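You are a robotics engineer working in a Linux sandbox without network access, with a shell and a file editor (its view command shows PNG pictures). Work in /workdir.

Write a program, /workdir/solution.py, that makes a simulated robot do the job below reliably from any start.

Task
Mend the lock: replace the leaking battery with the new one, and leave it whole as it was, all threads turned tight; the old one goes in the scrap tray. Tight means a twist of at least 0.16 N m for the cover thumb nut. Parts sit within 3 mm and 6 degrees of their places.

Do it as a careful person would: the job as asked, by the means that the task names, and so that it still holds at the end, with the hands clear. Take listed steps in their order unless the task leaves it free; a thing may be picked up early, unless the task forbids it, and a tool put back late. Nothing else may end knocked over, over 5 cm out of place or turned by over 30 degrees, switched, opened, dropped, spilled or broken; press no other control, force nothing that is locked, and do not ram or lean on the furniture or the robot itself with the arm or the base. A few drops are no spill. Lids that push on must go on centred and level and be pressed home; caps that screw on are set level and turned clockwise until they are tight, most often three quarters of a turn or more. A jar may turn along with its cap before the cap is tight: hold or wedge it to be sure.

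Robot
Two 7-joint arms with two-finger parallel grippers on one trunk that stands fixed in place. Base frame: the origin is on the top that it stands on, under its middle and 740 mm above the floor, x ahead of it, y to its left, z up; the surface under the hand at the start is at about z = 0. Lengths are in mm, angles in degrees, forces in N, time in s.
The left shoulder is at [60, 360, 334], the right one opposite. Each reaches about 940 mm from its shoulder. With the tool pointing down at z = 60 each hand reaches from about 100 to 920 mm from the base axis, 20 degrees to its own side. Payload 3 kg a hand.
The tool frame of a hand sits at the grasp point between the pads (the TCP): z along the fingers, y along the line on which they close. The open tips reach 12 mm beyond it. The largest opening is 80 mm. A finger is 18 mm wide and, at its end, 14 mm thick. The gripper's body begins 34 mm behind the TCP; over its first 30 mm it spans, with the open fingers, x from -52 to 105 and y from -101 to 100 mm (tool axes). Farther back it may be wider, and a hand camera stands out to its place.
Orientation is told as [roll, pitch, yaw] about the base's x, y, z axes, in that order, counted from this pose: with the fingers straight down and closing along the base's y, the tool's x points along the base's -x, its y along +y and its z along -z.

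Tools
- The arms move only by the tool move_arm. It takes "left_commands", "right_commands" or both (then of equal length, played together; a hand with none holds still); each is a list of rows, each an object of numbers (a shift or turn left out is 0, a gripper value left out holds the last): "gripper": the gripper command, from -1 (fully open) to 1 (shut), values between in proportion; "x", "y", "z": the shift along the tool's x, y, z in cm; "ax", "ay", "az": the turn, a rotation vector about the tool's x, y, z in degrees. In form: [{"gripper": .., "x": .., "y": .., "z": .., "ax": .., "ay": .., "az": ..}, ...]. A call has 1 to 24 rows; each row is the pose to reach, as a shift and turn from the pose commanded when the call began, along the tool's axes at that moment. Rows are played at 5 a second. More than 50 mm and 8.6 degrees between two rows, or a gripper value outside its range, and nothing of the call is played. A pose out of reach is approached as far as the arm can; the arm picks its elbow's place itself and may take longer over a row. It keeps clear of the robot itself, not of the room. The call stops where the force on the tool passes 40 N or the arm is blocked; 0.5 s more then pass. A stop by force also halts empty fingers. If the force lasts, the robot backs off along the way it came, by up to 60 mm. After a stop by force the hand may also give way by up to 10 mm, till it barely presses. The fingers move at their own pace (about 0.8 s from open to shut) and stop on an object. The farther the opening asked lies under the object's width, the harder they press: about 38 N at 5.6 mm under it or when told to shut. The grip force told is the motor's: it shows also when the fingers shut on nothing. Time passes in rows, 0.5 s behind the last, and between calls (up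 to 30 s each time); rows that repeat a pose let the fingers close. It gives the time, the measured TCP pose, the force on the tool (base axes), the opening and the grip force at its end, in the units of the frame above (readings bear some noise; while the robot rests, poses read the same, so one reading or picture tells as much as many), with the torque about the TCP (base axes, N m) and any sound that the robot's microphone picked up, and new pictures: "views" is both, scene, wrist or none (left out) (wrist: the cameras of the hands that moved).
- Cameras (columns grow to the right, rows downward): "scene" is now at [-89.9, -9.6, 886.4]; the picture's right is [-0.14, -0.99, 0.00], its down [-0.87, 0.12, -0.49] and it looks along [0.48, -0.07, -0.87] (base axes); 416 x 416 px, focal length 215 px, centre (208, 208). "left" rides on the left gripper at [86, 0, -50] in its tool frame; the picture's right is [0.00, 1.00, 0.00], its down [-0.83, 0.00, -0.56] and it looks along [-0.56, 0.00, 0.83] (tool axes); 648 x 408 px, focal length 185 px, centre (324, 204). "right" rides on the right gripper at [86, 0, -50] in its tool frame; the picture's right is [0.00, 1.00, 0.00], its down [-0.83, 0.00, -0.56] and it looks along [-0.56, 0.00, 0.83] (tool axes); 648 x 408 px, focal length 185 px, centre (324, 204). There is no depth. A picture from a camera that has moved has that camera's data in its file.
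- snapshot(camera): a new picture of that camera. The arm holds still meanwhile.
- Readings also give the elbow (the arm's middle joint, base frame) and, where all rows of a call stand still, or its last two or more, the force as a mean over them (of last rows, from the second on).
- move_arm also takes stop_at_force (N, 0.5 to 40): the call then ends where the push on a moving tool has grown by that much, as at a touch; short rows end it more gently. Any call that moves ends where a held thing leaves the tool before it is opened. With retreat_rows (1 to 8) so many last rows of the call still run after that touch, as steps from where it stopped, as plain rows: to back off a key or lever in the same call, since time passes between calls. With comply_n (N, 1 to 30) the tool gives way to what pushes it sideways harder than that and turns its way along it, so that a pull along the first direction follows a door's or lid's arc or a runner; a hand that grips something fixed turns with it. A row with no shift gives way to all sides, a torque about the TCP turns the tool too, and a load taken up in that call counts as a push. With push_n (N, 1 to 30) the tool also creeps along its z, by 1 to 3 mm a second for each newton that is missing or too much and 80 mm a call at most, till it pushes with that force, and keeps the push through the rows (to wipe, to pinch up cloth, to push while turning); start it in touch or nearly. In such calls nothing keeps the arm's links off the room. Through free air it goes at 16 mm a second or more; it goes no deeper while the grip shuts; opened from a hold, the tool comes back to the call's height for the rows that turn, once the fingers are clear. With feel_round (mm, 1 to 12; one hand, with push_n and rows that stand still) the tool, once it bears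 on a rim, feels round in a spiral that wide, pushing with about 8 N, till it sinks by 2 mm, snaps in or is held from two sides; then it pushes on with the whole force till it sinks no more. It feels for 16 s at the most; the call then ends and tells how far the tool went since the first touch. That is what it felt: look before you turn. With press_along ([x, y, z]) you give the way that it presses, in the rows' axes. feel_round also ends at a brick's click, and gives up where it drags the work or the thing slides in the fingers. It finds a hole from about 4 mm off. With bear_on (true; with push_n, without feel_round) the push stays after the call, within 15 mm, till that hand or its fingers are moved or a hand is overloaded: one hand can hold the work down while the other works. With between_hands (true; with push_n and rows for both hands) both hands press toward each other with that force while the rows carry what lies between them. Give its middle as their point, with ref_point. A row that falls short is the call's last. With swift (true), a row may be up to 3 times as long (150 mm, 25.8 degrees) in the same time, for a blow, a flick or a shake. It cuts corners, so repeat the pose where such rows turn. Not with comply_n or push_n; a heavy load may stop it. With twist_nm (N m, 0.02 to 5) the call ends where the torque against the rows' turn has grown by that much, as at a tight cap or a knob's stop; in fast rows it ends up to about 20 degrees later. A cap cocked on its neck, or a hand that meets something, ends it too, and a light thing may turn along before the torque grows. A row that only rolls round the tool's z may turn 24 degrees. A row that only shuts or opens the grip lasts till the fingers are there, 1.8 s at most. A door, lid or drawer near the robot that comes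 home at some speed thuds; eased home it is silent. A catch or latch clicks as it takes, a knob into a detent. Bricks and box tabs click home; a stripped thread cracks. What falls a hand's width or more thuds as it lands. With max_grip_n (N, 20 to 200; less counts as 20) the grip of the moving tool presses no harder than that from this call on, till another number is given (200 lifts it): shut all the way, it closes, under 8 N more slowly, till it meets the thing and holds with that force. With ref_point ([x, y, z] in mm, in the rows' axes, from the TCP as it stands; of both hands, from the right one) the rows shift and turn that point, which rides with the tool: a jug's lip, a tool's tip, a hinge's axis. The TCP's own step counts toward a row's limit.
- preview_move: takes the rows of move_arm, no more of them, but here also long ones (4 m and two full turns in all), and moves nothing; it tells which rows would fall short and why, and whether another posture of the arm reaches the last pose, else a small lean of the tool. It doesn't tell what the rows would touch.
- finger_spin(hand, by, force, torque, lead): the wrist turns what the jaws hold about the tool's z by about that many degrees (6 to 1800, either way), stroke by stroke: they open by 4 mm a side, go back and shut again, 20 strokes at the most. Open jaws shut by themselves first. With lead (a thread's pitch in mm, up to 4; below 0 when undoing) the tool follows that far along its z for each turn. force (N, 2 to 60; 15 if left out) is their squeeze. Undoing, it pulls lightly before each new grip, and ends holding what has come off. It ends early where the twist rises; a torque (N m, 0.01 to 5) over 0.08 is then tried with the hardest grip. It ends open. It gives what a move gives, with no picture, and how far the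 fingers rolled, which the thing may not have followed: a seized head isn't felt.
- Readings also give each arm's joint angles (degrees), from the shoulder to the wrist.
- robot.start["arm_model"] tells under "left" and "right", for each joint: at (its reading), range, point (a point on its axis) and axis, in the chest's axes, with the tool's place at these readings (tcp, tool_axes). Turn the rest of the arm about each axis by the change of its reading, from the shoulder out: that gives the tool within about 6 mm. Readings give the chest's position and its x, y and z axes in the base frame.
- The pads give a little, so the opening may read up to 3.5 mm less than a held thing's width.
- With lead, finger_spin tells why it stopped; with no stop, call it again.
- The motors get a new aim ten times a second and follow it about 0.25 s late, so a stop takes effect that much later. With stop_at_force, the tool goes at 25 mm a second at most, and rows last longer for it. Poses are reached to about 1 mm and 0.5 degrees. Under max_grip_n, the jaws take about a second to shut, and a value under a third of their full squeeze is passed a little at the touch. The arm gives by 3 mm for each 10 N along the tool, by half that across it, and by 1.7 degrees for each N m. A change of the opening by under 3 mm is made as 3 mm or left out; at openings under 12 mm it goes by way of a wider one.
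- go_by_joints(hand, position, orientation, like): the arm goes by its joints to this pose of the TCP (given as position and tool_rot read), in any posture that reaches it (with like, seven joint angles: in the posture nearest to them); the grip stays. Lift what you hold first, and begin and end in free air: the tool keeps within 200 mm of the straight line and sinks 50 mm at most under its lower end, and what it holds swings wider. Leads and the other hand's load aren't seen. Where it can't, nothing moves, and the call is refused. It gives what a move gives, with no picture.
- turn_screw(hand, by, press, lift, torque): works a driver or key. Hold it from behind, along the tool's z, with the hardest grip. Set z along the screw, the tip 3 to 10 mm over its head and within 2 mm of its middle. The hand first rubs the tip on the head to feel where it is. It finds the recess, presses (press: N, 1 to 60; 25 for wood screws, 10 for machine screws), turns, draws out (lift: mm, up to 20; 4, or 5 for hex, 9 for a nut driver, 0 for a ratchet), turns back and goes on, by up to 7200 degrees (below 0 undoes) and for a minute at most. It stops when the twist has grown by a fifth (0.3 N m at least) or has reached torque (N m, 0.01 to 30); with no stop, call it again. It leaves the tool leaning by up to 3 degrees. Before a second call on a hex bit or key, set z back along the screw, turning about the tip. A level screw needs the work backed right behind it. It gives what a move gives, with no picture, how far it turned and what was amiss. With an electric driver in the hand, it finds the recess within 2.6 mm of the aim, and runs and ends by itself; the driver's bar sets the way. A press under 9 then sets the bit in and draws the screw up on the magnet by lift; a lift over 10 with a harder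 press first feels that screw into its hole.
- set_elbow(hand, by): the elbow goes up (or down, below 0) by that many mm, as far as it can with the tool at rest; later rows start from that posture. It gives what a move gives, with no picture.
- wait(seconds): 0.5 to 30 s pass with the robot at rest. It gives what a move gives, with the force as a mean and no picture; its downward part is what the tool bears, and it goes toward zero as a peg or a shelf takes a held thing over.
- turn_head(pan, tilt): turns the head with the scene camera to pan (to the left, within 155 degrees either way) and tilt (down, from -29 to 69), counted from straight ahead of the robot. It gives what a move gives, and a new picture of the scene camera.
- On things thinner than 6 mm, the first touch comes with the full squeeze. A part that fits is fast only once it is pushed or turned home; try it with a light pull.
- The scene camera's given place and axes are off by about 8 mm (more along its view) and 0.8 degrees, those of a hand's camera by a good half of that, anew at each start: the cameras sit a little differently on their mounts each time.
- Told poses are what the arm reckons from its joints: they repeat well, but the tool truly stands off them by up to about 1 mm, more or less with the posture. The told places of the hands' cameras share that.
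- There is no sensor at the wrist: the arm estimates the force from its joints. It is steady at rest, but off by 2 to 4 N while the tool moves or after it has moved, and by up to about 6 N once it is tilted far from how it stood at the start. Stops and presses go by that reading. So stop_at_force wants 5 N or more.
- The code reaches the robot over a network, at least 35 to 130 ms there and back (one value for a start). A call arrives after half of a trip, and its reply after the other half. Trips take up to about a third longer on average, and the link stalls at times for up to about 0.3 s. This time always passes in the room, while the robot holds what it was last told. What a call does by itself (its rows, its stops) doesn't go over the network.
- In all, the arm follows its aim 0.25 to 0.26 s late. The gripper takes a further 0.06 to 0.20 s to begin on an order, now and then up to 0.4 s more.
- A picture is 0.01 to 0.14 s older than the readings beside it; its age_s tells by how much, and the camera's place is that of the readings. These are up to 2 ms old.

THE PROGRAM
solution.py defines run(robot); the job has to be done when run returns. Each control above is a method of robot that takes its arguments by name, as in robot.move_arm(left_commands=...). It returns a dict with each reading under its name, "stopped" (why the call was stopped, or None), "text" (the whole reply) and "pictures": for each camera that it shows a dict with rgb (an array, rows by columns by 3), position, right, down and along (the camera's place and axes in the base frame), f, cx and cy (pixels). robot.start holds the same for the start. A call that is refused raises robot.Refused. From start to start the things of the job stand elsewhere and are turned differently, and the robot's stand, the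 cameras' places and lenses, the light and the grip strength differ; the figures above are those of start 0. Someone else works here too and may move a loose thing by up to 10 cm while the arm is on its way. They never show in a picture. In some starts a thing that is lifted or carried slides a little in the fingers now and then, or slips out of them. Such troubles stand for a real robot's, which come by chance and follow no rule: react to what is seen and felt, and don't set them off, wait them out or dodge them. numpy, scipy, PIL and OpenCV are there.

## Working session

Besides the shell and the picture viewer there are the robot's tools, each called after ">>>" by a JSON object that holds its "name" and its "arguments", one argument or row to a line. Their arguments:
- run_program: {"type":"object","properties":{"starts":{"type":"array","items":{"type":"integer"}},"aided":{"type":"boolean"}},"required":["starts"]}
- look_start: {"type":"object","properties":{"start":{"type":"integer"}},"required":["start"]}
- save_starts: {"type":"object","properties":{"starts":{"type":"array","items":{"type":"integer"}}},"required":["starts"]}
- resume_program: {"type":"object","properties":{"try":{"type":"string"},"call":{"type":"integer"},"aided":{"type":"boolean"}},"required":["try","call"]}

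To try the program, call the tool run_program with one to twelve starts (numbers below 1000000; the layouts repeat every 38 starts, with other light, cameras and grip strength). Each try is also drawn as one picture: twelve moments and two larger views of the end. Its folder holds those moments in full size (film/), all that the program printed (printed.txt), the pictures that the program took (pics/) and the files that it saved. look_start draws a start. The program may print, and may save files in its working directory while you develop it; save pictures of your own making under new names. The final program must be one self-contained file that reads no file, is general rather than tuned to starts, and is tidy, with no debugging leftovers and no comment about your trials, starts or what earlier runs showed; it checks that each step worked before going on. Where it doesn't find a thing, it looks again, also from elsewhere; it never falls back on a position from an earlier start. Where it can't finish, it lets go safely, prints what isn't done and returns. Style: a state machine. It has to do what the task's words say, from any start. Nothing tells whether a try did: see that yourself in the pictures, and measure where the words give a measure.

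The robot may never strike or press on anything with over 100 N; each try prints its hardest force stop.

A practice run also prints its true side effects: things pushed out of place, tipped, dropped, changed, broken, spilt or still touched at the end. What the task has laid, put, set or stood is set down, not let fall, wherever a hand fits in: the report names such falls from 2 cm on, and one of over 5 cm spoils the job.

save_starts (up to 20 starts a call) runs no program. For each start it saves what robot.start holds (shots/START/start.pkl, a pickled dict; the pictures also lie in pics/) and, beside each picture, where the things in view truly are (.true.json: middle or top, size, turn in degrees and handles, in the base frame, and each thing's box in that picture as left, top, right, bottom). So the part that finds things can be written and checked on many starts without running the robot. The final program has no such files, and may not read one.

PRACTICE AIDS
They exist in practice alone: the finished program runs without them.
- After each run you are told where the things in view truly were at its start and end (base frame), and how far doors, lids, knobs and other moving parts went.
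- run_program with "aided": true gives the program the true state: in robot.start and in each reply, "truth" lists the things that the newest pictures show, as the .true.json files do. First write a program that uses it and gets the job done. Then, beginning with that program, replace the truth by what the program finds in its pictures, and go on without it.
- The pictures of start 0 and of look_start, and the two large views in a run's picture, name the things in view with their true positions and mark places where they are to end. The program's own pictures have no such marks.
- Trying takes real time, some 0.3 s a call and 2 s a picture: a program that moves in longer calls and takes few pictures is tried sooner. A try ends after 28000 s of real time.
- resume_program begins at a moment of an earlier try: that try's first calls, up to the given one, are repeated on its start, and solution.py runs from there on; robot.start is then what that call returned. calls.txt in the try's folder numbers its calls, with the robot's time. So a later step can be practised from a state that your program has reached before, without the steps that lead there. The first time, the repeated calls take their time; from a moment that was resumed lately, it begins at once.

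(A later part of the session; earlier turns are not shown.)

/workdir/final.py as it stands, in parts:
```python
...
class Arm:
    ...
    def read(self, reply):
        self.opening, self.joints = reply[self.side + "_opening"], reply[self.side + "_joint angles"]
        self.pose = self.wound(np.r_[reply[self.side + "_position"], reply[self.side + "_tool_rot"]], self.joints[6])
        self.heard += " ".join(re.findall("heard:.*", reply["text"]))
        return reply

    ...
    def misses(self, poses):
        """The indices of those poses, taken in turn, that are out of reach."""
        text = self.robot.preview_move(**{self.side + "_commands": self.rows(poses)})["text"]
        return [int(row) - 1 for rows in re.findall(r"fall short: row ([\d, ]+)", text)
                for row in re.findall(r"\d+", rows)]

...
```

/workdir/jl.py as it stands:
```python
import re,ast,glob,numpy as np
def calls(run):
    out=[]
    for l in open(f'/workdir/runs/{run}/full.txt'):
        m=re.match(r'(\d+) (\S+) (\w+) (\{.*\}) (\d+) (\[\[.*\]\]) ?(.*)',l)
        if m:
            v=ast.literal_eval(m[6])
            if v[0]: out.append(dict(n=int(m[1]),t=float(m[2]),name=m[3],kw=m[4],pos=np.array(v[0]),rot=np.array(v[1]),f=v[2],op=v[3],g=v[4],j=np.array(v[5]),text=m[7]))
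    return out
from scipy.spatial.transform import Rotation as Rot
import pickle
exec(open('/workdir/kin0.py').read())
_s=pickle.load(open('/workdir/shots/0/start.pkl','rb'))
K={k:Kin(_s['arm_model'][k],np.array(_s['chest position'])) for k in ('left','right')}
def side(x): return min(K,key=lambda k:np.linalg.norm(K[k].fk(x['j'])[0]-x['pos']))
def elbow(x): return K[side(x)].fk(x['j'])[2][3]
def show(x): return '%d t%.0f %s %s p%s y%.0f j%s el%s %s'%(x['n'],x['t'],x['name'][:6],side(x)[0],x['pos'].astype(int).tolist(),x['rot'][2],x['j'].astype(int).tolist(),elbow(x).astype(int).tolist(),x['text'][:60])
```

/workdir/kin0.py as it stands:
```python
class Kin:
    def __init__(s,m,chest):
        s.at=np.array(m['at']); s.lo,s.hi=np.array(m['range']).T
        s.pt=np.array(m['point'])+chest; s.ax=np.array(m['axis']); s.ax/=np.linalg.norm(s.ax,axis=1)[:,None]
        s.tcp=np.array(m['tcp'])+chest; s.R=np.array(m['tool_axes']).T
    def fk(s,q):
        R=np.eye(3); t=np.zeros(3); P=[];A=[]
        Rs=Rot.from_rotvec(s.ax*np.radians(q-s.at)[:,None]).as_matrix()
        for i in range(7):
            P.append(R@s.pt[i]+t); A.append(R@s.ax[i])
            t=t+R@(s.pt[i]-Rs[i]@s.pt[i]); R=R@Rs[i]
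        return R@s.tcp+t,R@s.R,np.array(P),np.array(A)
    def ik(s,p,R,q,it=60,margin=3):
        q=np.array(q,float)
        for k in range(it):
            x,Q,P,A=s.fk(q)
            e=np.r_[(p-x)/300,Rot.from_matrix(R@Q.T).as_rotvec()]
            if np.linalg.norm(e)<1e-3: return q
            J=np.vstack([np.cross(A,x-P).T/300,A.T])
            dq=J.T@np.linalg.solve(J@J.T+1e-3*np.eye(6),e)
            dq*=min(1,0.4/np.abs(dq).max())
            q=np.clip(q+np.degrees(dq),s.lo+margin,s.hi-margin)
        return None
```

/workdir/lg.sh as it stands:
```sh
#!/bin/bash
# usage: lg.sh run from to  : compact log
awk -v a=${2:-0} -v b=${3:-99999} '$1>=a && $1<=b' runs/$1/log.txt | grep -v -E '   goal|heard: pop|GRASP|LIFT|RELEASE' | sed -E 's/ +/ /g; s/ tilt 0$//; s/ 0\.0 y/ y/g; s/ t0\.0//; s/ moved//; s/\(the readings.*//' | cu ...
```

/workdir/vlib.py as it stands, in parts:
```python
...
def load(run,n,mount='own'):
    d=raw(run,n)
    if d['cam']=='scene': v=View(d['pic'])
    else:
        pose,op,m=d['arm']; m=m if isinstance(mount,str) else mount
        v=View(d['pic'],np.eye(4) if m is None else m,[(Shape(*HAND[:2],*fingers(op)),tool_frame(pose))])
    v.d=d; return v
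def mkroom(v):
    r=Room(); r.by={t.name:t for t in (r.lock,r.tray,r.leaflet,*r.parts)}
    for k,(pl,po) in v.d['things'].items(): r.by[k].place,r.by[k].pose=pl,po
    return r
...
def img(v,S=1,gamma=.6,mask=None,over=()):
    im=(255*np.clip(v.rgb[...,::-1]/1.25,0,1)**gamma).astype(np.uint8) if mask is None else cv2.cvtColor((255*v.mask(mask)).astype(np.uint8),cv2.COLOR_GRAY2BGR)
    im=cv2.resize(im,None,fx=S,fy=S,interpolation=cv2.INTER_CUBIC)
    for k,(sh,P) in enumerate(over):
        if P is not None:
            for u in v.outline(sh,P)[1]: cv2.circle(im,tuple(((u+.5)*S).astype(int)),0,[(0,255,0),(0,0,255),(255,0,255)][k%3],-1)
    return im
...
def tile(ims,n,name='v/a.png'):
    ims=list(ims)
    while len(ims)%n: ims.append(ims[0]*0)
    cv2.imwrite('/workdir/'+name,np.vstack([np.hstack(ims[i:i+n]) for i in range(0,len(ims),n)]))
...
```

```bash
cd /workdir && W=200 ./lg.sh 021_start22 70 182 | head -40;  python3 - <<'E'
exec(open('/workdir/jl.py').read())
c=calls('021_start22')
i=[k for k,x in enumerate(c) if 'out of reach' in x['text']][0]
for x in c[i-3:i+4]: print(show(x).replace(', ',' '), x['rot'][:2], x['op'], x['text'][60:170])
E
```

```text
 81.7 #56 recog p13 3 new battery (234.1 -318.8 5.0 y70.7 t25.7) 0.85 6.9s
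 81.7 #56 settle new battery loose ERR -0.3 -4.4 6.0 y-0.3 tilt 22
 95.9 #60 REACH new battery l
 95.9 #67 grip [ -0. 0. 16. -24.3 -8.5 161.8]
 105.8 #73 refit p14 new battery 0.95 (-0.3 0.1 y0.7 t0.3) ERR -0.7 -4.3 6.0 y0.4 tilt 22
 111.1 #77 held p15 0.33 d -3.4 -3.0 a4.8 op 29.4 ERR 4.4 0.1 4.2 y-1.0 tilt 50
 111.1 #77 TROUBLE it is not between the fingers as it should be
 111.1 #77 RECOVER new battery l
 115.5 #80 FIND lock l
 129.3 #92 recog p18 3 lock (258.8 -1.8 y-111.7) 0.88 9.0s
 129.3 #92 settle lock table ERR -0.4 0.6 y0.3
 149.9 #98 FIND new battery r
 160.1 #108 recog p21 3 new battery (227.1 -319.8 3.8 y57.9 t18.4) 0.85 6.4s
 160.1 #108 settle new battery loose ERR 0.5 -2.2 4.8 y-0.1 tilt 19
 177.4 #113 REACH new battery l
 177.4 #114 grip [ 0. 0. 16. -18.3 0. 180. ]
113 t177 go_by_ l p[480 299 329] y-0 j[6 -21 2 141 0 59 7] el[22 360 658]  [0.1 0.1] 80.1 
116 t181 move_a l p[358 97 114] y-59 j[22 1 18 156 -1 21 -16] el[130 302 647]  [0.1 0.1] 54.9 
117 t185 move_a l p[223 -318 89] y-122 j[54 47 27 89 -26 49 -30] el[195 107 491]  [0.  0.6] 54.9 
119 t186 move_a l p[224 -319 64] y-122 j[55 50 26 88 -27 47 -29] el[197 100 477] left hand out of reach approached as far as the arm can: ro [0.1 0.5] 54.9 w 3 (row 3: the arm would meet the robot's body; short by 8.0 mm and 0.0 degrees)
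120 t187 move_a l p[224 -319 64] y-122 j[55 50 26 88 -27 47 -29] el[197 100 477] left hand out of reach approached as far as the arm can: ro [0.1 0.5] 54.9 w 1 (row 1: the arm would meet the robot's body; short by 5.0 mm and 0.0 degrees)
121 t188 wait l p[224 -319 64] y-122 j[55 50 26 88 -27 47 -29] el[197 100 477]  [0.1 0.5] 54.9 
122 t189 move_a l p[224 -319 64] y-121 j[55 50 26 88 -27 47 -29] el[196 100 477]  [0.1 0.5] 65.1 
```

```bash
cd /workdir && python3 - <<'E'
exec(open('vlib.py').read())
import json
for s in range(38):
    ts=[t for c in ('scene','left','right') for t in json.load(open(f'shots/{s}/pics/000_{c}.true.json'))['things'] if t['name']=='new battery']
    if ts and ts[0].get('tilt',0)>2: print(s,ts[0]['centre'],ts[0]['yaw'],ts[0]['tilt'],end='; ')
    if not ts: print(s,'unseen',end='; ')
ims=[]
for run,n in (('021_start22',14),('021_start22',15),('021_start14',0),):
    if n==0: continue
    v=load(run,n); r=mkroom(v); ims.append(img(v,1)[60:360,110:540])
tile(ims,2)
E
grep -B3 -A3 "TROUBLE" runs/021_start14/log.txt | cut -c1-130 | head -20
```

```text
6 [314.0, -455.0, 13.0] 155.0 21; 14 [296.0, -342.0, 14.0] -134.0 11; 15 [241.0, -368.0, 14.0] 86.0 11; 17 [315.0, -344.0, 16.0] -67.0 11; 22 [230.0, -317.0, 13.0] 71.0 22; 23 [325.0, -346.0, 15.0] -145.0 8; 28 [261.0, -431.0, 16.0] 164.0 8; 33 [304.0, -443.0, 14.0] -174.0 15; 34 [276.0, -367.0, 16.0] 1.0 8;  501.3 #285 GRASP clamp l
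 506.8 #288 LIFT clamp l
 506.8 #289    held p51 0.00 d -0.0 -0.0 a0.0 op 49.0 ERR 0.8 0.3 0.0 y0.8 tilt 0
 506.8 #289    TROUBLE it is not between the fingers as it should be
 506.8 #289 RECOVER clamp l
 510.8 #292 FIND lock l
 523.6 #302    recog p54 3 lock (285.3 6.7 0.0 y-106.8 t0.0) 0.94 4.5s
--
 552.8 #317 GRASP clamp l
 558.3 #320 LIFT clamp l
 558.3 #321    held p59 0.00 d 0.0 0.0 a-0.0 op 49.0 ERR 0.5 0.9 1.5 y0.8 tilt 0
 558.3 #321    TROUBLE it is not between the fingers as it should be
 558.3 #321 RECOVER clamp l
 562.4 #324 FIND lock l
 577.1 #336    recog p62 3 lock (285.2 6.7 0.0 y-106.8 t0.0) 0.94 4.6s
```

View /workdir/v/a.png

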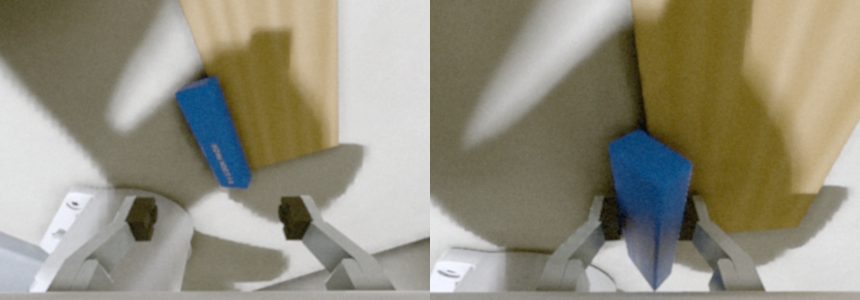

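```bash
cd /workdir && ls && wc -l src/*.py && cat src/a_geometry.py src/b_things.py
```

```text
ed.py
final.py
grid.py
hl.py
jl.py
k_t.py
kin0.py
lg.sh
mk.sh
mont.py
old
pics
pr.sh
runs
shots
solution.py
src
start0
t.py
t2.py
t3.py
t4.py
tab.py
topng.py
v
v_leaf.py
v_top.py
vlib.py
  166 src/a_geometry.py
   99 src/b_things.py
  240 src/c_vision.py
  197 src/d_arm.py
  256 src/e_room.py
  464 src/f_job.py
   28 src/x_e1.py
    1 src/x_layouts.py
   69 src/x_log.py
 1520 total
"""Replaces the leaking battery of a key-card door lock.

The left arm takes the lock apart (lever, thumb turn, two thumb nuts, cover, clamp, battery) and
builds it up again in the reverse order; the right arm helps where the left cannot reach. Things
are found by fitting their outlines to the pictures. The job is a state machine (class Job) that
moves one part at a time and checks each move. Lengths are in mm, angles in degrees, forces in N.
"""
import itertools
import re
from collections import Counter
from dataclasses import dataclass
from enum import Enum
from functools import lru_cache

import cv2
import numpy as np
from scipy.optimize import least_squares
from scipy.spatial.transform import Rotation

UP = np.array([0.0, 0.0, 1.0])
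DOWN = np.diag([-1.0, 1.0, -1.0])


class Trouble(Exception):
    """A step went wrong and has to be tried again."""


class Stuck(Exception):
    """A step went wrong too often."""


# ---------------------------------------------------------------- geometry
# A frame is a 4 x 4 matrix. A tool pose is [x, y, z, roll, pitch, yaw], the yaw not wrapped.

def turn(roll=0.0, pitch=0.0, yaw=0.0):
    return Rotation.from_euler("xyz", [roll, pitch, yaw], degrees=True).as_matrix()


def frame(position=(0, 0, 0), rotation=np.eye(3)):
    matrix = np.eye(4)
    matrix[:3, :3], matrix[:3, 3] = rotation, position
    return matrix


def flat(x=0.0, y=0.0, z=0.0, yaw=0.0):
    return frame((x, y, z), turn(yaw=yaw))


def twist(six):
    return frame(six[:3], Rotation.from_rotvec(six[3:], degrees=True).as_matrix())


def apply(matrix, points):
    return np.asarray(points, float) @ matrix[:3, :3].T + matrix[:3, 3]


def inverse(matrix):
    return frame(-matrix[:3, :3].T @ matrix[:3, 3], matrix[:3, :3].T)


def heading(matrix):
    return float(np.degrees(np.arctan2(matrix[1, 0], matrix[0, 0])))


def tilt(matrix):
    return float(np.degrees(np.arccos(np.clip(matrix[2, 2], -1, 1))))


def levelled(matrix, z=0.0):
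    return flat(*matrix[:2, 3], z, heading(matrix))


def distance(first, second):
    return float(np.linalg.norm(first[:3, 3] - second[:3, 3]))


def angle(first, second):
    return float(np.degrees(Rotation.from_matrix(first[:3, :3].T @ second[:3, :3]).magnitude()))


def wrap(degrees, period=360.0):
    return (degrees + period / 2) % period - period / 2


def ramp(values, zero, one):
    return np.clip((values - zero) / (one - zero), 0.0, 1.0)


def lattice(*axes):
    return np.stack(np.meshgrid(*axes, indexing="ij"), -1).reshape(-1, len(axes)).astype(float)


def tool_frame(pose):
    return frame(pose[:3], turn(*pose[3:]) @ DOWN)


def tool_pose(matrix):
    angles = Rotation.from_matrix(matrix[:3, :3] @ DOWN).as_euler("xyz", degrees=True)
    return np.r_[matrix[:3, 3], angles]


def shifted(pose, z=0.0, yaw=0.0):
    return pose + np.array([0, 0, z, 0, 0, yaw])


def backed(pose, length):
    return np.r_[apply(tool_frame(pose), [0, 0, -length]), pose[3:]]


def box(length, width, foot, top, x=0.0, y=0.0):
    return np.array([[1, 1], [-1, 1], [-1, -1], [1, -1]]) * [length / 2, width / 2] + [x, y], foot, top


def rounded(length, width, radius, foot, top):
    angles = np.radians(lattice(range(0, 360, 90), (0, 45, 90)).sum(1))
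    middles = box(length - 2 * radius, width - 2 * radius, foot, top)[0].repeat(3, 0)
    return middles + radius * np.c_[np.cos(angles), np.sin(angles)], foot, top


def cylinder(radius, foot, top, x=0.0, y=0.0):
    angles = np.radians(np.arange(0, 360, 22.5))
    return np.c_[x + radius * np.cos(angles), y + radius * np.sin(angles)], foot, top


class Shape:
    """A union of upright convex prisms (outline, foot, top), with points along their edges and filling them."""

    def __init__(self, *prisms):
        self.prisms, self.corners, self.planes, samples = prisms, [], [], []
        for outline, foot, top in prisms:
            low, high = (np.c_[outline, np.full(len(outline), z)] for z in (foot, top))
            along = np.roll(low, -1, 0) - low
            out = np.cross(along, UP) / np.linalg.norm(along, axis=1)[:, None]
            self.corners.append(np.r_[low, high])
            self.planes.append((np.r_[out, [UP, -UP]], np.r_[(out * low).sum(1), top, -foot]))
            for i in range(len(outline)):
                edges = [(high[i], along[i], UP, out[i] if top > foot else -UP, out[i] + UP * (top > foot))]
                if top > foot:
                    edges += [(low[i], along[i], -UP, out[i], out[i] - UP),
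                              (low[i], high[i] - low[i], out[i], out[i - 1], out[i] + out[i - 1])]
                for start, way, face, other, outward in edges:
                    length = np.linalg.norm(way)
                    count = int(np.clip(length / 2, 2, 50))
                    samples += [(start + way * (k + 0.5) / count, way / length, face, other, outward)
                                for k in range(count)]
        self.points, self.tangents, self.faces, self.others, self.outward = np.transpose(samples, (1, 0, 2))
        self.low, self.high = self.points.min(0), self.points.max(0)
        self.filling = np.vstack([lattice(*(np.linspace(low, high, int((high - low) / step) + 2) for low, high, step
                                            in zip(corners.min(0), corners.max(0), (18, 18, 1000))))
                                  for corners in self.corners])

    def placed(self, x, z):
        return Shape(*((outline + [x, 0], foot + z, top + z) for outline, foot, top in self.prisms))

    def hides(self, pose, eye, points):
        """Tells for each point whether this shape stands between it and the eye."""
        back = inverse(pose)
        eye = apply(back, eye)
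        rays = apply(back, points) - eye
        hidden = np.zeros(len(points), bool)
        for normals, offsets in self.planes:
            rates = rays @ normals.T + 1e-9
            crossings = (offsets - 0.3 - normals @ eye) / rates
            enter = np.where(rates < 0, crossings, 0.0).max(1)
            hidden |= enter < np.where(rates > 0, crossings, 1.0).min(1).clip(max=1.0)
        return hidden


# ---------------------------------------------------------------- the things of the job
# The lock's x runs from its battery end to its thumb turn end, its y along the lever, its z up from
# the table. A part has the same axes and its origin in its foot.

# Hue, its spread, and the ramps (from 0 to 1) of saturation and of value, the lit table being white.
COLOURS = {
    "wood": (28, 14, (0.2, 0.45), (0.03, 0.08)),
    "yellow": (47, 7, (0.15, 0.45), (0.08, 0.16)),
    "orange": (27, 8, (0.35, 0.65), (0.15, 0.35)),
    "red": (2, 10, (0.2, 0.45), (0.05, 0.12)),
    "green": (135, 30, (0.25, 0.5), (0.02, 0.05)),
    "blue": (215, 15, (0.25, 0.55), (0.1, 0.25)),
    "grey": (0, 180, (0.55, 0.4), (0.8, 0.62)),
    "black": (0, 180, (-1, 0), (0.3, 0.14)),
}


@dataclass(eq=False)
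class Thing:
    name: str
    shape: Shape
    looks: list                 # (shape, colour): the outlines to go by; no colour is any edge
    period: float = 180.0       # the turn after which it is the same again
    place: str = "astray"       # astray (to be found), table, loose (anywhere else), lock, tray or hand
    pose: np.ndarray = None


@dataclass(eq=False)
class Part(Thing):
    seat: np.ndarray = None     # its frame in the lock
    grip: np.ndarray = None     # the tool's frame in the part
    width: float = 0.0          # between the fingers
    opening: float = 0.0        # of the fingers while they pass it
    lead_in: float = 0.0        # how far over its seat it meets its pins, spindle or brackets
    fastening: str = None       # snap or thread
    fast: bool = False          # it was felt to go home


def make_part(name, prisms, colour, seat, grip, width, opening, lead_in, **more):
    shape = Shape(*prisms)
    more = {"looks": [(shape, colour)], "place": "lock", **more}
    return Part(name, shape, seat=flat(seat[0], 0, seat[1]), grip=tool_frame([0, 0, grip[0], 0, 0, grip[1]]),
                width=width, opening=opening, lead_in=lead_in, **more)


BLOCK = Shape(box(299.5, 109.5, 0, 36))
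BLOCK_TOP = Shape(box(299.5, 109.5, 36, 36))
WORKS = Shape(box(262, 49, 36, 41), box(110, 36, 41, 48, -48), box(56, 36, 41, 50, 70),
              box(24, 24, 41, 60, 26), box(8, 8, 60, 96, 26), box(6, 6, 50, 86, 70),
              *(box(9, 9, 41, 86, x) for x in (-116, 116)), *(box(5, 5, 41, 68, -22.5, y) for y in (-20, 20)))
CIRCUIT = Shape(box(57, 41, 42, 43.6, 76))
COVER = [box(270, 58.3, 0, 36)]
WINDOW = Shape(box(70, 36, 36, 36, -55))
LEVER = [box(18.4, 124, 32, 42, 0, 52.2), cylinder(11.4, 0, 32), box(18, 8, 4, 32, 0, 109)]
BATTERY = [box(104.5, 29.8, 0.8, 16.3)]
LABEL = lattice(np.arange(-42, -13, 1), np.arange(-5, 6, 1), [17])
BATTERY_TOP = Shape(box(104.5, 29.8, 16.3, 16.3))
NUT = [cylinder(12.1, 3.5, 14.3)]
THREAD_TURNS, THREAD_LENGTH = 6, 6.0
TRAY = Shape(box(150, 100, 0, 4), *(box(150, 3, 4, 30, 0, y) for y in (-48.5, 48.5)),
             *(box(3, 100, 4, 30, x) for x in (-73.5, 73.5)))
TRAY_OUTSIDE = Shape(rounded(150.4, 100.3, 10, 6, 28.7))
TRAY_FLOOR = 4.0
BOARD = Shape(cylinder(125, 0, 8))
PAGE = Shape(box(420, 315, 0, 0))
PAGE_REST = frame((0, -8, 132), turn(roll=56))
LEAFLET = Shape(*(box(500, 220 - 20 * k, 0, 30 * k + 30, 0, 10 * k - 10) for k in range(9)))
PILLARS = Shape(cylinder(45, 0, 500), *(cylinder(75, 0, 400, 60, y) for y in (-360, 360)))
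HAND = [box(44, 204, -50, -34), box(64, 208, -110, -50, -3), box(26, 40, -92, -47, -41), box(94, 36, -100, -49, 67)]


def make_parts():
    """The lock's parts in the order in which they come off, and the new battery."""
    return [
        make_part("lever", LEVER, "black", (26, 74), (26, -90), 22.7, 38, 22, period=360, fastening="snap"),
        make_part("thumb turn", [box(12.6, 29.8, 1.4, 21.5)], "red", (70, 74), (15, -90), 12.5, 30, 12,
                  fastening="snap"),
        make_part("far nut", NUT, "yellow", (116, 73), (14, 0), 23.3, 36, 13, period=45, fastening="thread"),
        make_part("near nut", NUT, "yellow", (-116, 73), (14, 0), 23.3, 36, 13, period=45, fastening="thread"),
        make_part("cover", COVER, None, (0, 37), (31, 0), 57.9, 74, 32, period=360,
                  looks=[(WINDOW, "black"), (Shape(*COVER), None)]),
        make_part("clamp", [box(17.8, 49.3, 0.5, 10.2)], "orange", (-22.5, 58), (13.8, 0), 49.3, 64, 11),
        make_part("old battery", BATTERY, None, (-48, 41), (16, 0), 29.5, 44, 8, period=360,
                  looks=[(Shape(*BATTERY), "grey"), (BATTERY_TOP, None)]),
        make_part("new battery", BATTERY, "blue", (-48, 41), (16, 0), 29.5, 44, 8, period=360, place="astray"),
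    ]


def fingers(opening):
    """The open fingers in the tool's frame."""
    return [box(length, width, foot, top, 0, side * (opening + width) / 2) for side in (-1, 1)
            for length, width, foot, top in ((19, 14, -8, 12), (20, 26, -20, -8), (24, 44, -34, -20))]


@lru_cache
def hand_points(opening):
    return Shape(*HAND, *fingers(opening)).filling
```

```bash
cd /workdir && cat src/c_vision.py
```

```text
# ---------------------------------------------------------------- seeing

class View:
    """One picture, balanced so that the lit table is white. Blinds are (shape, frame) that hide things."""

    def __init__(self, picture, mount=np.eye(4), hand=()):
        axes = np.array([picture[name] for name in ("right", "down", "along")], float).T
        self.camera = frame(picture["position"], Rotation.from_matrix(axes).as_matrix()) @ mount
        self.focal, self.centre = picture["f"], np.array([picture["cx"], picture["cy"]]) - 0.5
        self.hand, self.blinds = list(hand), []
        rgb = cv2.GaussianBlur(np.asarray(picture["rgb"], np.float32), (0, 0), 0.6) + 0.5
        self.size = np.array(rgb.shape[1::-1])
        pixels = rgb[:rgb.shape[0] * 2 // 3:3, ::3].reshape(-1, 3)
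        paleness = pixels.min(1) / pixels.max(1)
        pale = pixels[paleness >= min(0.7, np.percentile(paleness, 80))]
        light = pale.sum(1)
        low, high = np.percentile(light, [60, 90])
        self.rgb = rgb / np.median(pale[(light >= low) & (light <= high)], 0).astype(np.float32)
        self.hue, self.saturation, self.value = cv2.split(cv2.cvtColor(self.rgb + 0.02, cv2.COLOR_RGB2HSV))
        self.brightness, self.masks = np.log(cv2.GaussianBlur(self.value, (0, 0), 1)), {}

    def mask(self, colour):
        """How well each pixel fits a named colour, from 0 to 1; "print" is fine detail of any colour."""
        if colour == "print" and colour not in self.masks:
            smooth = cv2.GaussianBlur(self.value, (0, 0), 2)
            self.masks[colour] = ramp(cv2.GaussianBlur(np.abs(self.value / smooth - 1), (0, 0), 2.5), 0.02, 0.08)
        if colour not in self.masks:
            hue, spread, saturation, value = COLOURS[colour]
            shade = ramp(self.saturation, *saturation) * ramp(self.value, *value)
            self.masks[colour] = shade * ramp(np.abs(wrap(self.hue - hue)), spread + 5, spread)
        return self.masks[colour]

    def spread(self, colour, point, width):
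        """A colour's mask, grown by what that width at that point measures in the picture."""
        size = int(np.clip(width * self.focal / np.linalg.norm(point - self.camera[:3, 3]), 5, 90))
        return cv2.dilate(self.mask(colour), np.ones((size, size)))

    def project(self, points, camera=None):
        back = inverse(self.camera if camera is None else camera)
        local = apply(back, np.reshape(points, (-1, 3))).reshape(np.shape(points))
        return local[..., :2] / np.maximum(local[..., 2:], 1.0) * self.focal + self.centre

    def sample(self, image, points):
        pixels = np.clip(np.rint(self.project(points)), 0, self.size - 1).astype(int)
        return image[pixels[..., 1], pixels[..., 0]]

    def shows(self, points):
        pixels = self.project(points)
        seen = ((pixels > 3) & (pixels < self.size - 4)).all(1) & (apply(inverse(self.camera), points)[:, 2] > 15)
        for shape, pose in self.hand + self.blinds:
            seen[seen] = ~shape.hides(pose, self.camera[:3, 3], points[seen])
        return seen

    def outline(self, shape, pose):
        """The visible outline: which points of the shape are on it, their pixels and the outward normals there."""
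        eye = self.camera[:3, 3]
        sight = apply(inverse(pose), eye) - shape.points
        rim = ((sight * shape.faces).sum(1) > 0) != ((sight * shape.others).sum(1) > 0)
        beyond = apply(pose, shape.points[rim] + 0.6 * shape.outward[rim])
        rim[rim] = self.shows(apply(pose, shape.points[rim])) & ~shape.hides(pose, eye, beyond)
        local = shape.points[rim]
        pixels = self.project(apply(pose, local))
        along = self.project(apply(pose, local + 0.1 * shape.tangents[rim])) - pixels
        inward = self.project(apply(pose, local - 0.1 * shape.outward[rim])) - pixels
        normals = along[:, ::-1] * [1, -1] / (np.linalg.norm(along, axis=1)[:, None] + 1e-9)
        return rim, pixels, normals * -np.sign((normals * inward).sum(1))[:, None]

    def offsets(self, pixels, normals, colour, reach):
        """How far along each normal the colour ends or, with no colour, any edge lies; NaN if nowhere."""
        if not len(pixels):
            return np.zeros(0)
        steps = np.arange(-reach - 2, reach + 2.01, 0.5)
        image = self.mask(colour) if colour else self.rgb
        profile = 0
        for side in (-1, 0, 1):
            centres = pixels + side * normals[:, ::-1] * [1, -1]
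            spots = (centres[:, None] + normals[:, None] * steps[:, None]).astype(np.float32)
            profile = profile + cv2.remap(image, spots, None, cv2.INTER_LINEAR, borderMode=cv2.BORDER_REPLICATE) / 3
        change = profile[:, 2:-4] - profile[:, 4:-2]
        if colour:
            strength = (profile[:, :-6] - profile[:, 6:] + change) / 2
        else:
            grey = change.mean(2, keepdims=True)
            strength = 4.5 * np.linalg.norm(2 * (change - grey) + grey, axis=2)
        steps = steps[3:-3]
        best = np.argmax((strength * np.exp(-0.5 * (steps / reach) ** 2))[:, 1:-1], 1) + 1
        before, peak, after = (strength[np.arange(len(best)), best + k] for k in (-1, 0, 1))
        between = 0.25 * (before - after) / np.minimum(before - 2 * peak + after, -1e-6)
        return np.where(peak > 0.2, steps[best] + np.clip(between, -0.5, 0.5), np.nan)


def fit(views, rounds, pose, doubt, axes=None, mount_doubt=(0,) * 6):
    """Fits a frame, and with mount_doubt the camera's mount, to outlines; returns it and the mount's change.

    A round is (reach in pixels, looks). The doubts tell how far it may be off along and about
    three axes; 0 holds that one.
    """
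    axes = frame(pose[:3, 3]) if axes is None else axes
    spread = np.r_[doubt, mount_doubt].astype(float)
    cameras, free = [view.camera for view in views], spread > 0

    def unpack(values):
        change = np.zeros(12)
        change[free] = values * spread[free]
        return axes @ twist(change[:6]) @ inverse(axes) @ pose, twist(change[6:])

    def misfit(values, found, scale):
        placed, mount = unpack(values)
        gaps = np.concatenate([((view.project(apply(placed, local), camera @ mount) - pixels) * normals).sum(1) - off
                               for view, camera, local, pixels, normals, off in found])
        return np.r_[np.sign(gaps) * scale * np.sqrt(np.log1p((gaps / scale) ** 2)), values]

    values = np.zeros(free.sum())
    for reach, looks in rounds:
        found = []
        for (view, camera), (shape, colour) in itertools.product(zip(views, cameras), looks):
            rim, pixels, normals = view.outline(shape, unpack(values)[0])
            off = view.offsets(pixels, normals, colour, reach)
            found.append((view, camera, *(each[np.isfinite(off)] for each in (shape.points[rim], pixels, normals, off))))
        values = least_squares(misfit, values, args=(found, reach / 4), method="lm", xtol=1e-3, max_nfev=200).x
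        for view, camera in zip(views, cameras):
            view.camera = camera @ unpack(values)[1]
    return unpack(values)


def agreement(views, looks, pose):
    """The share of the visible outlines that lies on edges of the pictures; sides and ends count alike."""
    hits, ends = [], []
    for view, (shape, _) in itertools.product(views, looks):
        rim, pixels, normals = view.outline(shape, pose)
        hits += list(np.abs(view.offsets(pixels, normals, None, 3)) < 1.1)
        ends += list(np.abs(shape.tangents[rim, 0]) < 0.7)
    hits, ends, share = np.array(hits, bool), np.array(ends, bool), sum(hits) / max(len(hits), 12)
    return np.sqrt(np.prod([(hits[group].sum() + 4 * share) / (group.sum() + 4) for group in (ends, ~ends)]))


def rounds_for(looks, reaches):
    """Rounds that close in, by colour where there is one, and end on the edges."""
    coloured, plain = [look for look in looks if look[1]], [(shape, None) for shape, _ in looks]
    return [(reach, coloured or plain) for reach in reaches] + [(2, plain), (1.5, plain)]


def refine(views, looks, pose, doubt, reaches=(8, 4, 2), axes=None):
    """Fits a frame by colour and by edges alone; returns the better of the two."""
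    plain = [(shape, None) for shape, _ in looks]
    poses = [fit(views, rounds, pose, doubt, axes)[0]
             for rounds in (rounds_for(looks, reaches), [(reach, plain) for reach in (4, 2, 1.5)])]
    return max(poses, key=lambda pose: agreement(views, looks, pose))


def average(values, weights):
    return (values * weights).sum(-1) / np.maximum(weights.sum(-1), 1e-9)


class Patch:
    """The top of a shape's first prism, known by its colour. Its points: the top, rings around top and foot."""

    def __init__(self, shape, colour):
        square = lattice(np.linspace(-1, 1, 5), np.linspace(-1, 1, 5), [1])
        corners, self.colour = shape.corners[0], colour
        middle, half = (corners.max(0) + corners.min(0)) / 2, np.ptp(corners, axis=0) / 2
        ring = square[np.abs(square[:, :2]).max(1) == 1] * (half * [1.08, 1.08, 1] + [5, 5, 0])
        self.points = middle + np.r_[square * half * [0.8, 0.8, 1], ring, ring * [1, 1, -1]]
        self.top = self.points[:25]

    def score(self, view, points, seen):
        """How much more the top shows the colour than what is around it."""
        top, high, low = np.split(view.sample(view.mask(self.colour), points), [25, 41], -1)
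        return average(top, seen[:25]) - average(np.minimum(high, low), seen[25:41])


class Crust:
    """The grey top of the leaking battery, known by its white label and the pale crust at the other end."""
    colour = "grey"
    points = top = lattice(np.linspace(-45, 45, 12), (-10, -6, 0, 6, 10), [16.3])

    def score(self, view, points, seen):
        """How far the brightness follows that pattern, beyond what chance gives."""
        (x, y, _), values, total = self.top.T, view.sample(view.brightness, points), 0
        pattern = np.exp(-np.minimum(((x + 20) / 26) ** 8 + (y / 3.5) ** 2, ((x - 28) / 14) ** 2 + (y / 8) ** 2))
        for end in (seen & (x < 6), seen & (x > 6)):
            first, second = (each - average(each, end)[..., None] for each in (values, pattern))
            total += average(first * second, end) / np.sqrt(average(first ** 2, end) * average(second ** 2, end) + 1e-4)
        return (total / 2 - 0.2) * ramp(average(view.sample(view.mask(self.colour), points), seen), 0, 0.3)


def likeness(views, marks, poses):
    """For frames close to the first one: how well the marks that are visible show."""
    scores = []
    for mark, view in itertools.product(marks, views):
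        points = mark.points @ poses[:, :3, :3].transpose(0, 2, 1) + poses[:, None, :3, 3]
        seen = view.shows(points[0])
        scores.append((mark.score(view, points, seen), seen[:len(mark.top)].mean()))
    return average(*map(np.transpose, zip(*scores)))


def climb(views, marks, pose, doubt):
    """Moves a frame by random steps that get smaller to where the marks show best; returns (score, frame)."""
    chance = np.random.default_rng(0)
    for size in (1, 1, 0.6, 0.6, 0.3, 0.3):
        steps = chance.normal(size=(150, 6)) * np.multiply(doubt, size) * (np.arange(150) > 0)[:, None]
        poses = np.repeat(pose[None], len(steps), 0)
        poses[:, :3, :3] = Rotation.from_rotvec(steps[:, 3:], degrees=True).as_matrix() @ pose[:3, :3]
        poses[:, :3, 3] += steps[:, :3]
        scores = likeness(views, marks, poses)
        pose = poses[np.argmax(scores)]
    return scores.max(), pose


def search(views, marks, rests, area, yaws, count=3):
    """Tries a thing at all places of the area (x and y range) and at all yaws; returns the best (score, frame)."""
    best = []
    for rest in rests:
        top = apply(rest, marks[0].top)
        anchor, sides = top.mean(0), np.ptp(top[:, :2], axis=0)
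        spots = lattice(*(np.arange(*span, np.clip(sides.min() / 5, 5, 14)) for span in area), [anchor[2]])
        seen = np.array([view.shows(spots) for view in views])
        near = np.array([view.sample(view.spread(marks[0].colour, spots.mean(0), sides.min()), spots) for view in views])
        turns = np.arange(*yaws, np.clip(900 / sides.max(), 6, 20))
        pairs = lattice(np.flatnonzero((seen & (near > 0.5)).any(0)), range(len(turns))).astype(int)
        rotations, scores = np.array([turn(yaw=yaw).T for yaw in turns]), np.zeros(len(pairs))
        for mark in marks:
            offsets, whole = (apply(rest, mark.points) - anchor) @ rotations, np.ones(len(mark.points), bool)
            for batch in np.array_split(np.arange(len(pairs)), len(pairs) // 4000 + 1):
                rows, columns = pairs[batch].T
                for view, share in zip(views, seen / (seen.sum(0) + 0.3 * (len(views) - seen.sum(0)))):
                    scores[batch] += share[rows] * mark.score(view, spots[rows, None] + offsets[columns], whole)
            kept = np.argsort(-scores)[:6000]
            pairs, scores = pairs[kept], scores[kept]
        for _ in range(count):
            if not len(scores) or scores[0] < 0.1 * len(marks):
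                break
            places, angles = spots[pairs[:, 0]], turns[pairs[:, 1]]
            best.append((scores[0] / len(marks), flat(*places[0], angles[0]) @ frame(-anchor) @ rest))
            kept = np.linalg.norm(places - places[0], axis=1) > sides.max() / 2
            kept |= np.abs(wrap(angles - angles[0], yaws[1] - yaws[0])) > 50
            pairs, scores = pairs[kept], scores[kept]
    return sorted(best, key=lambda pair: -pair[0])
```

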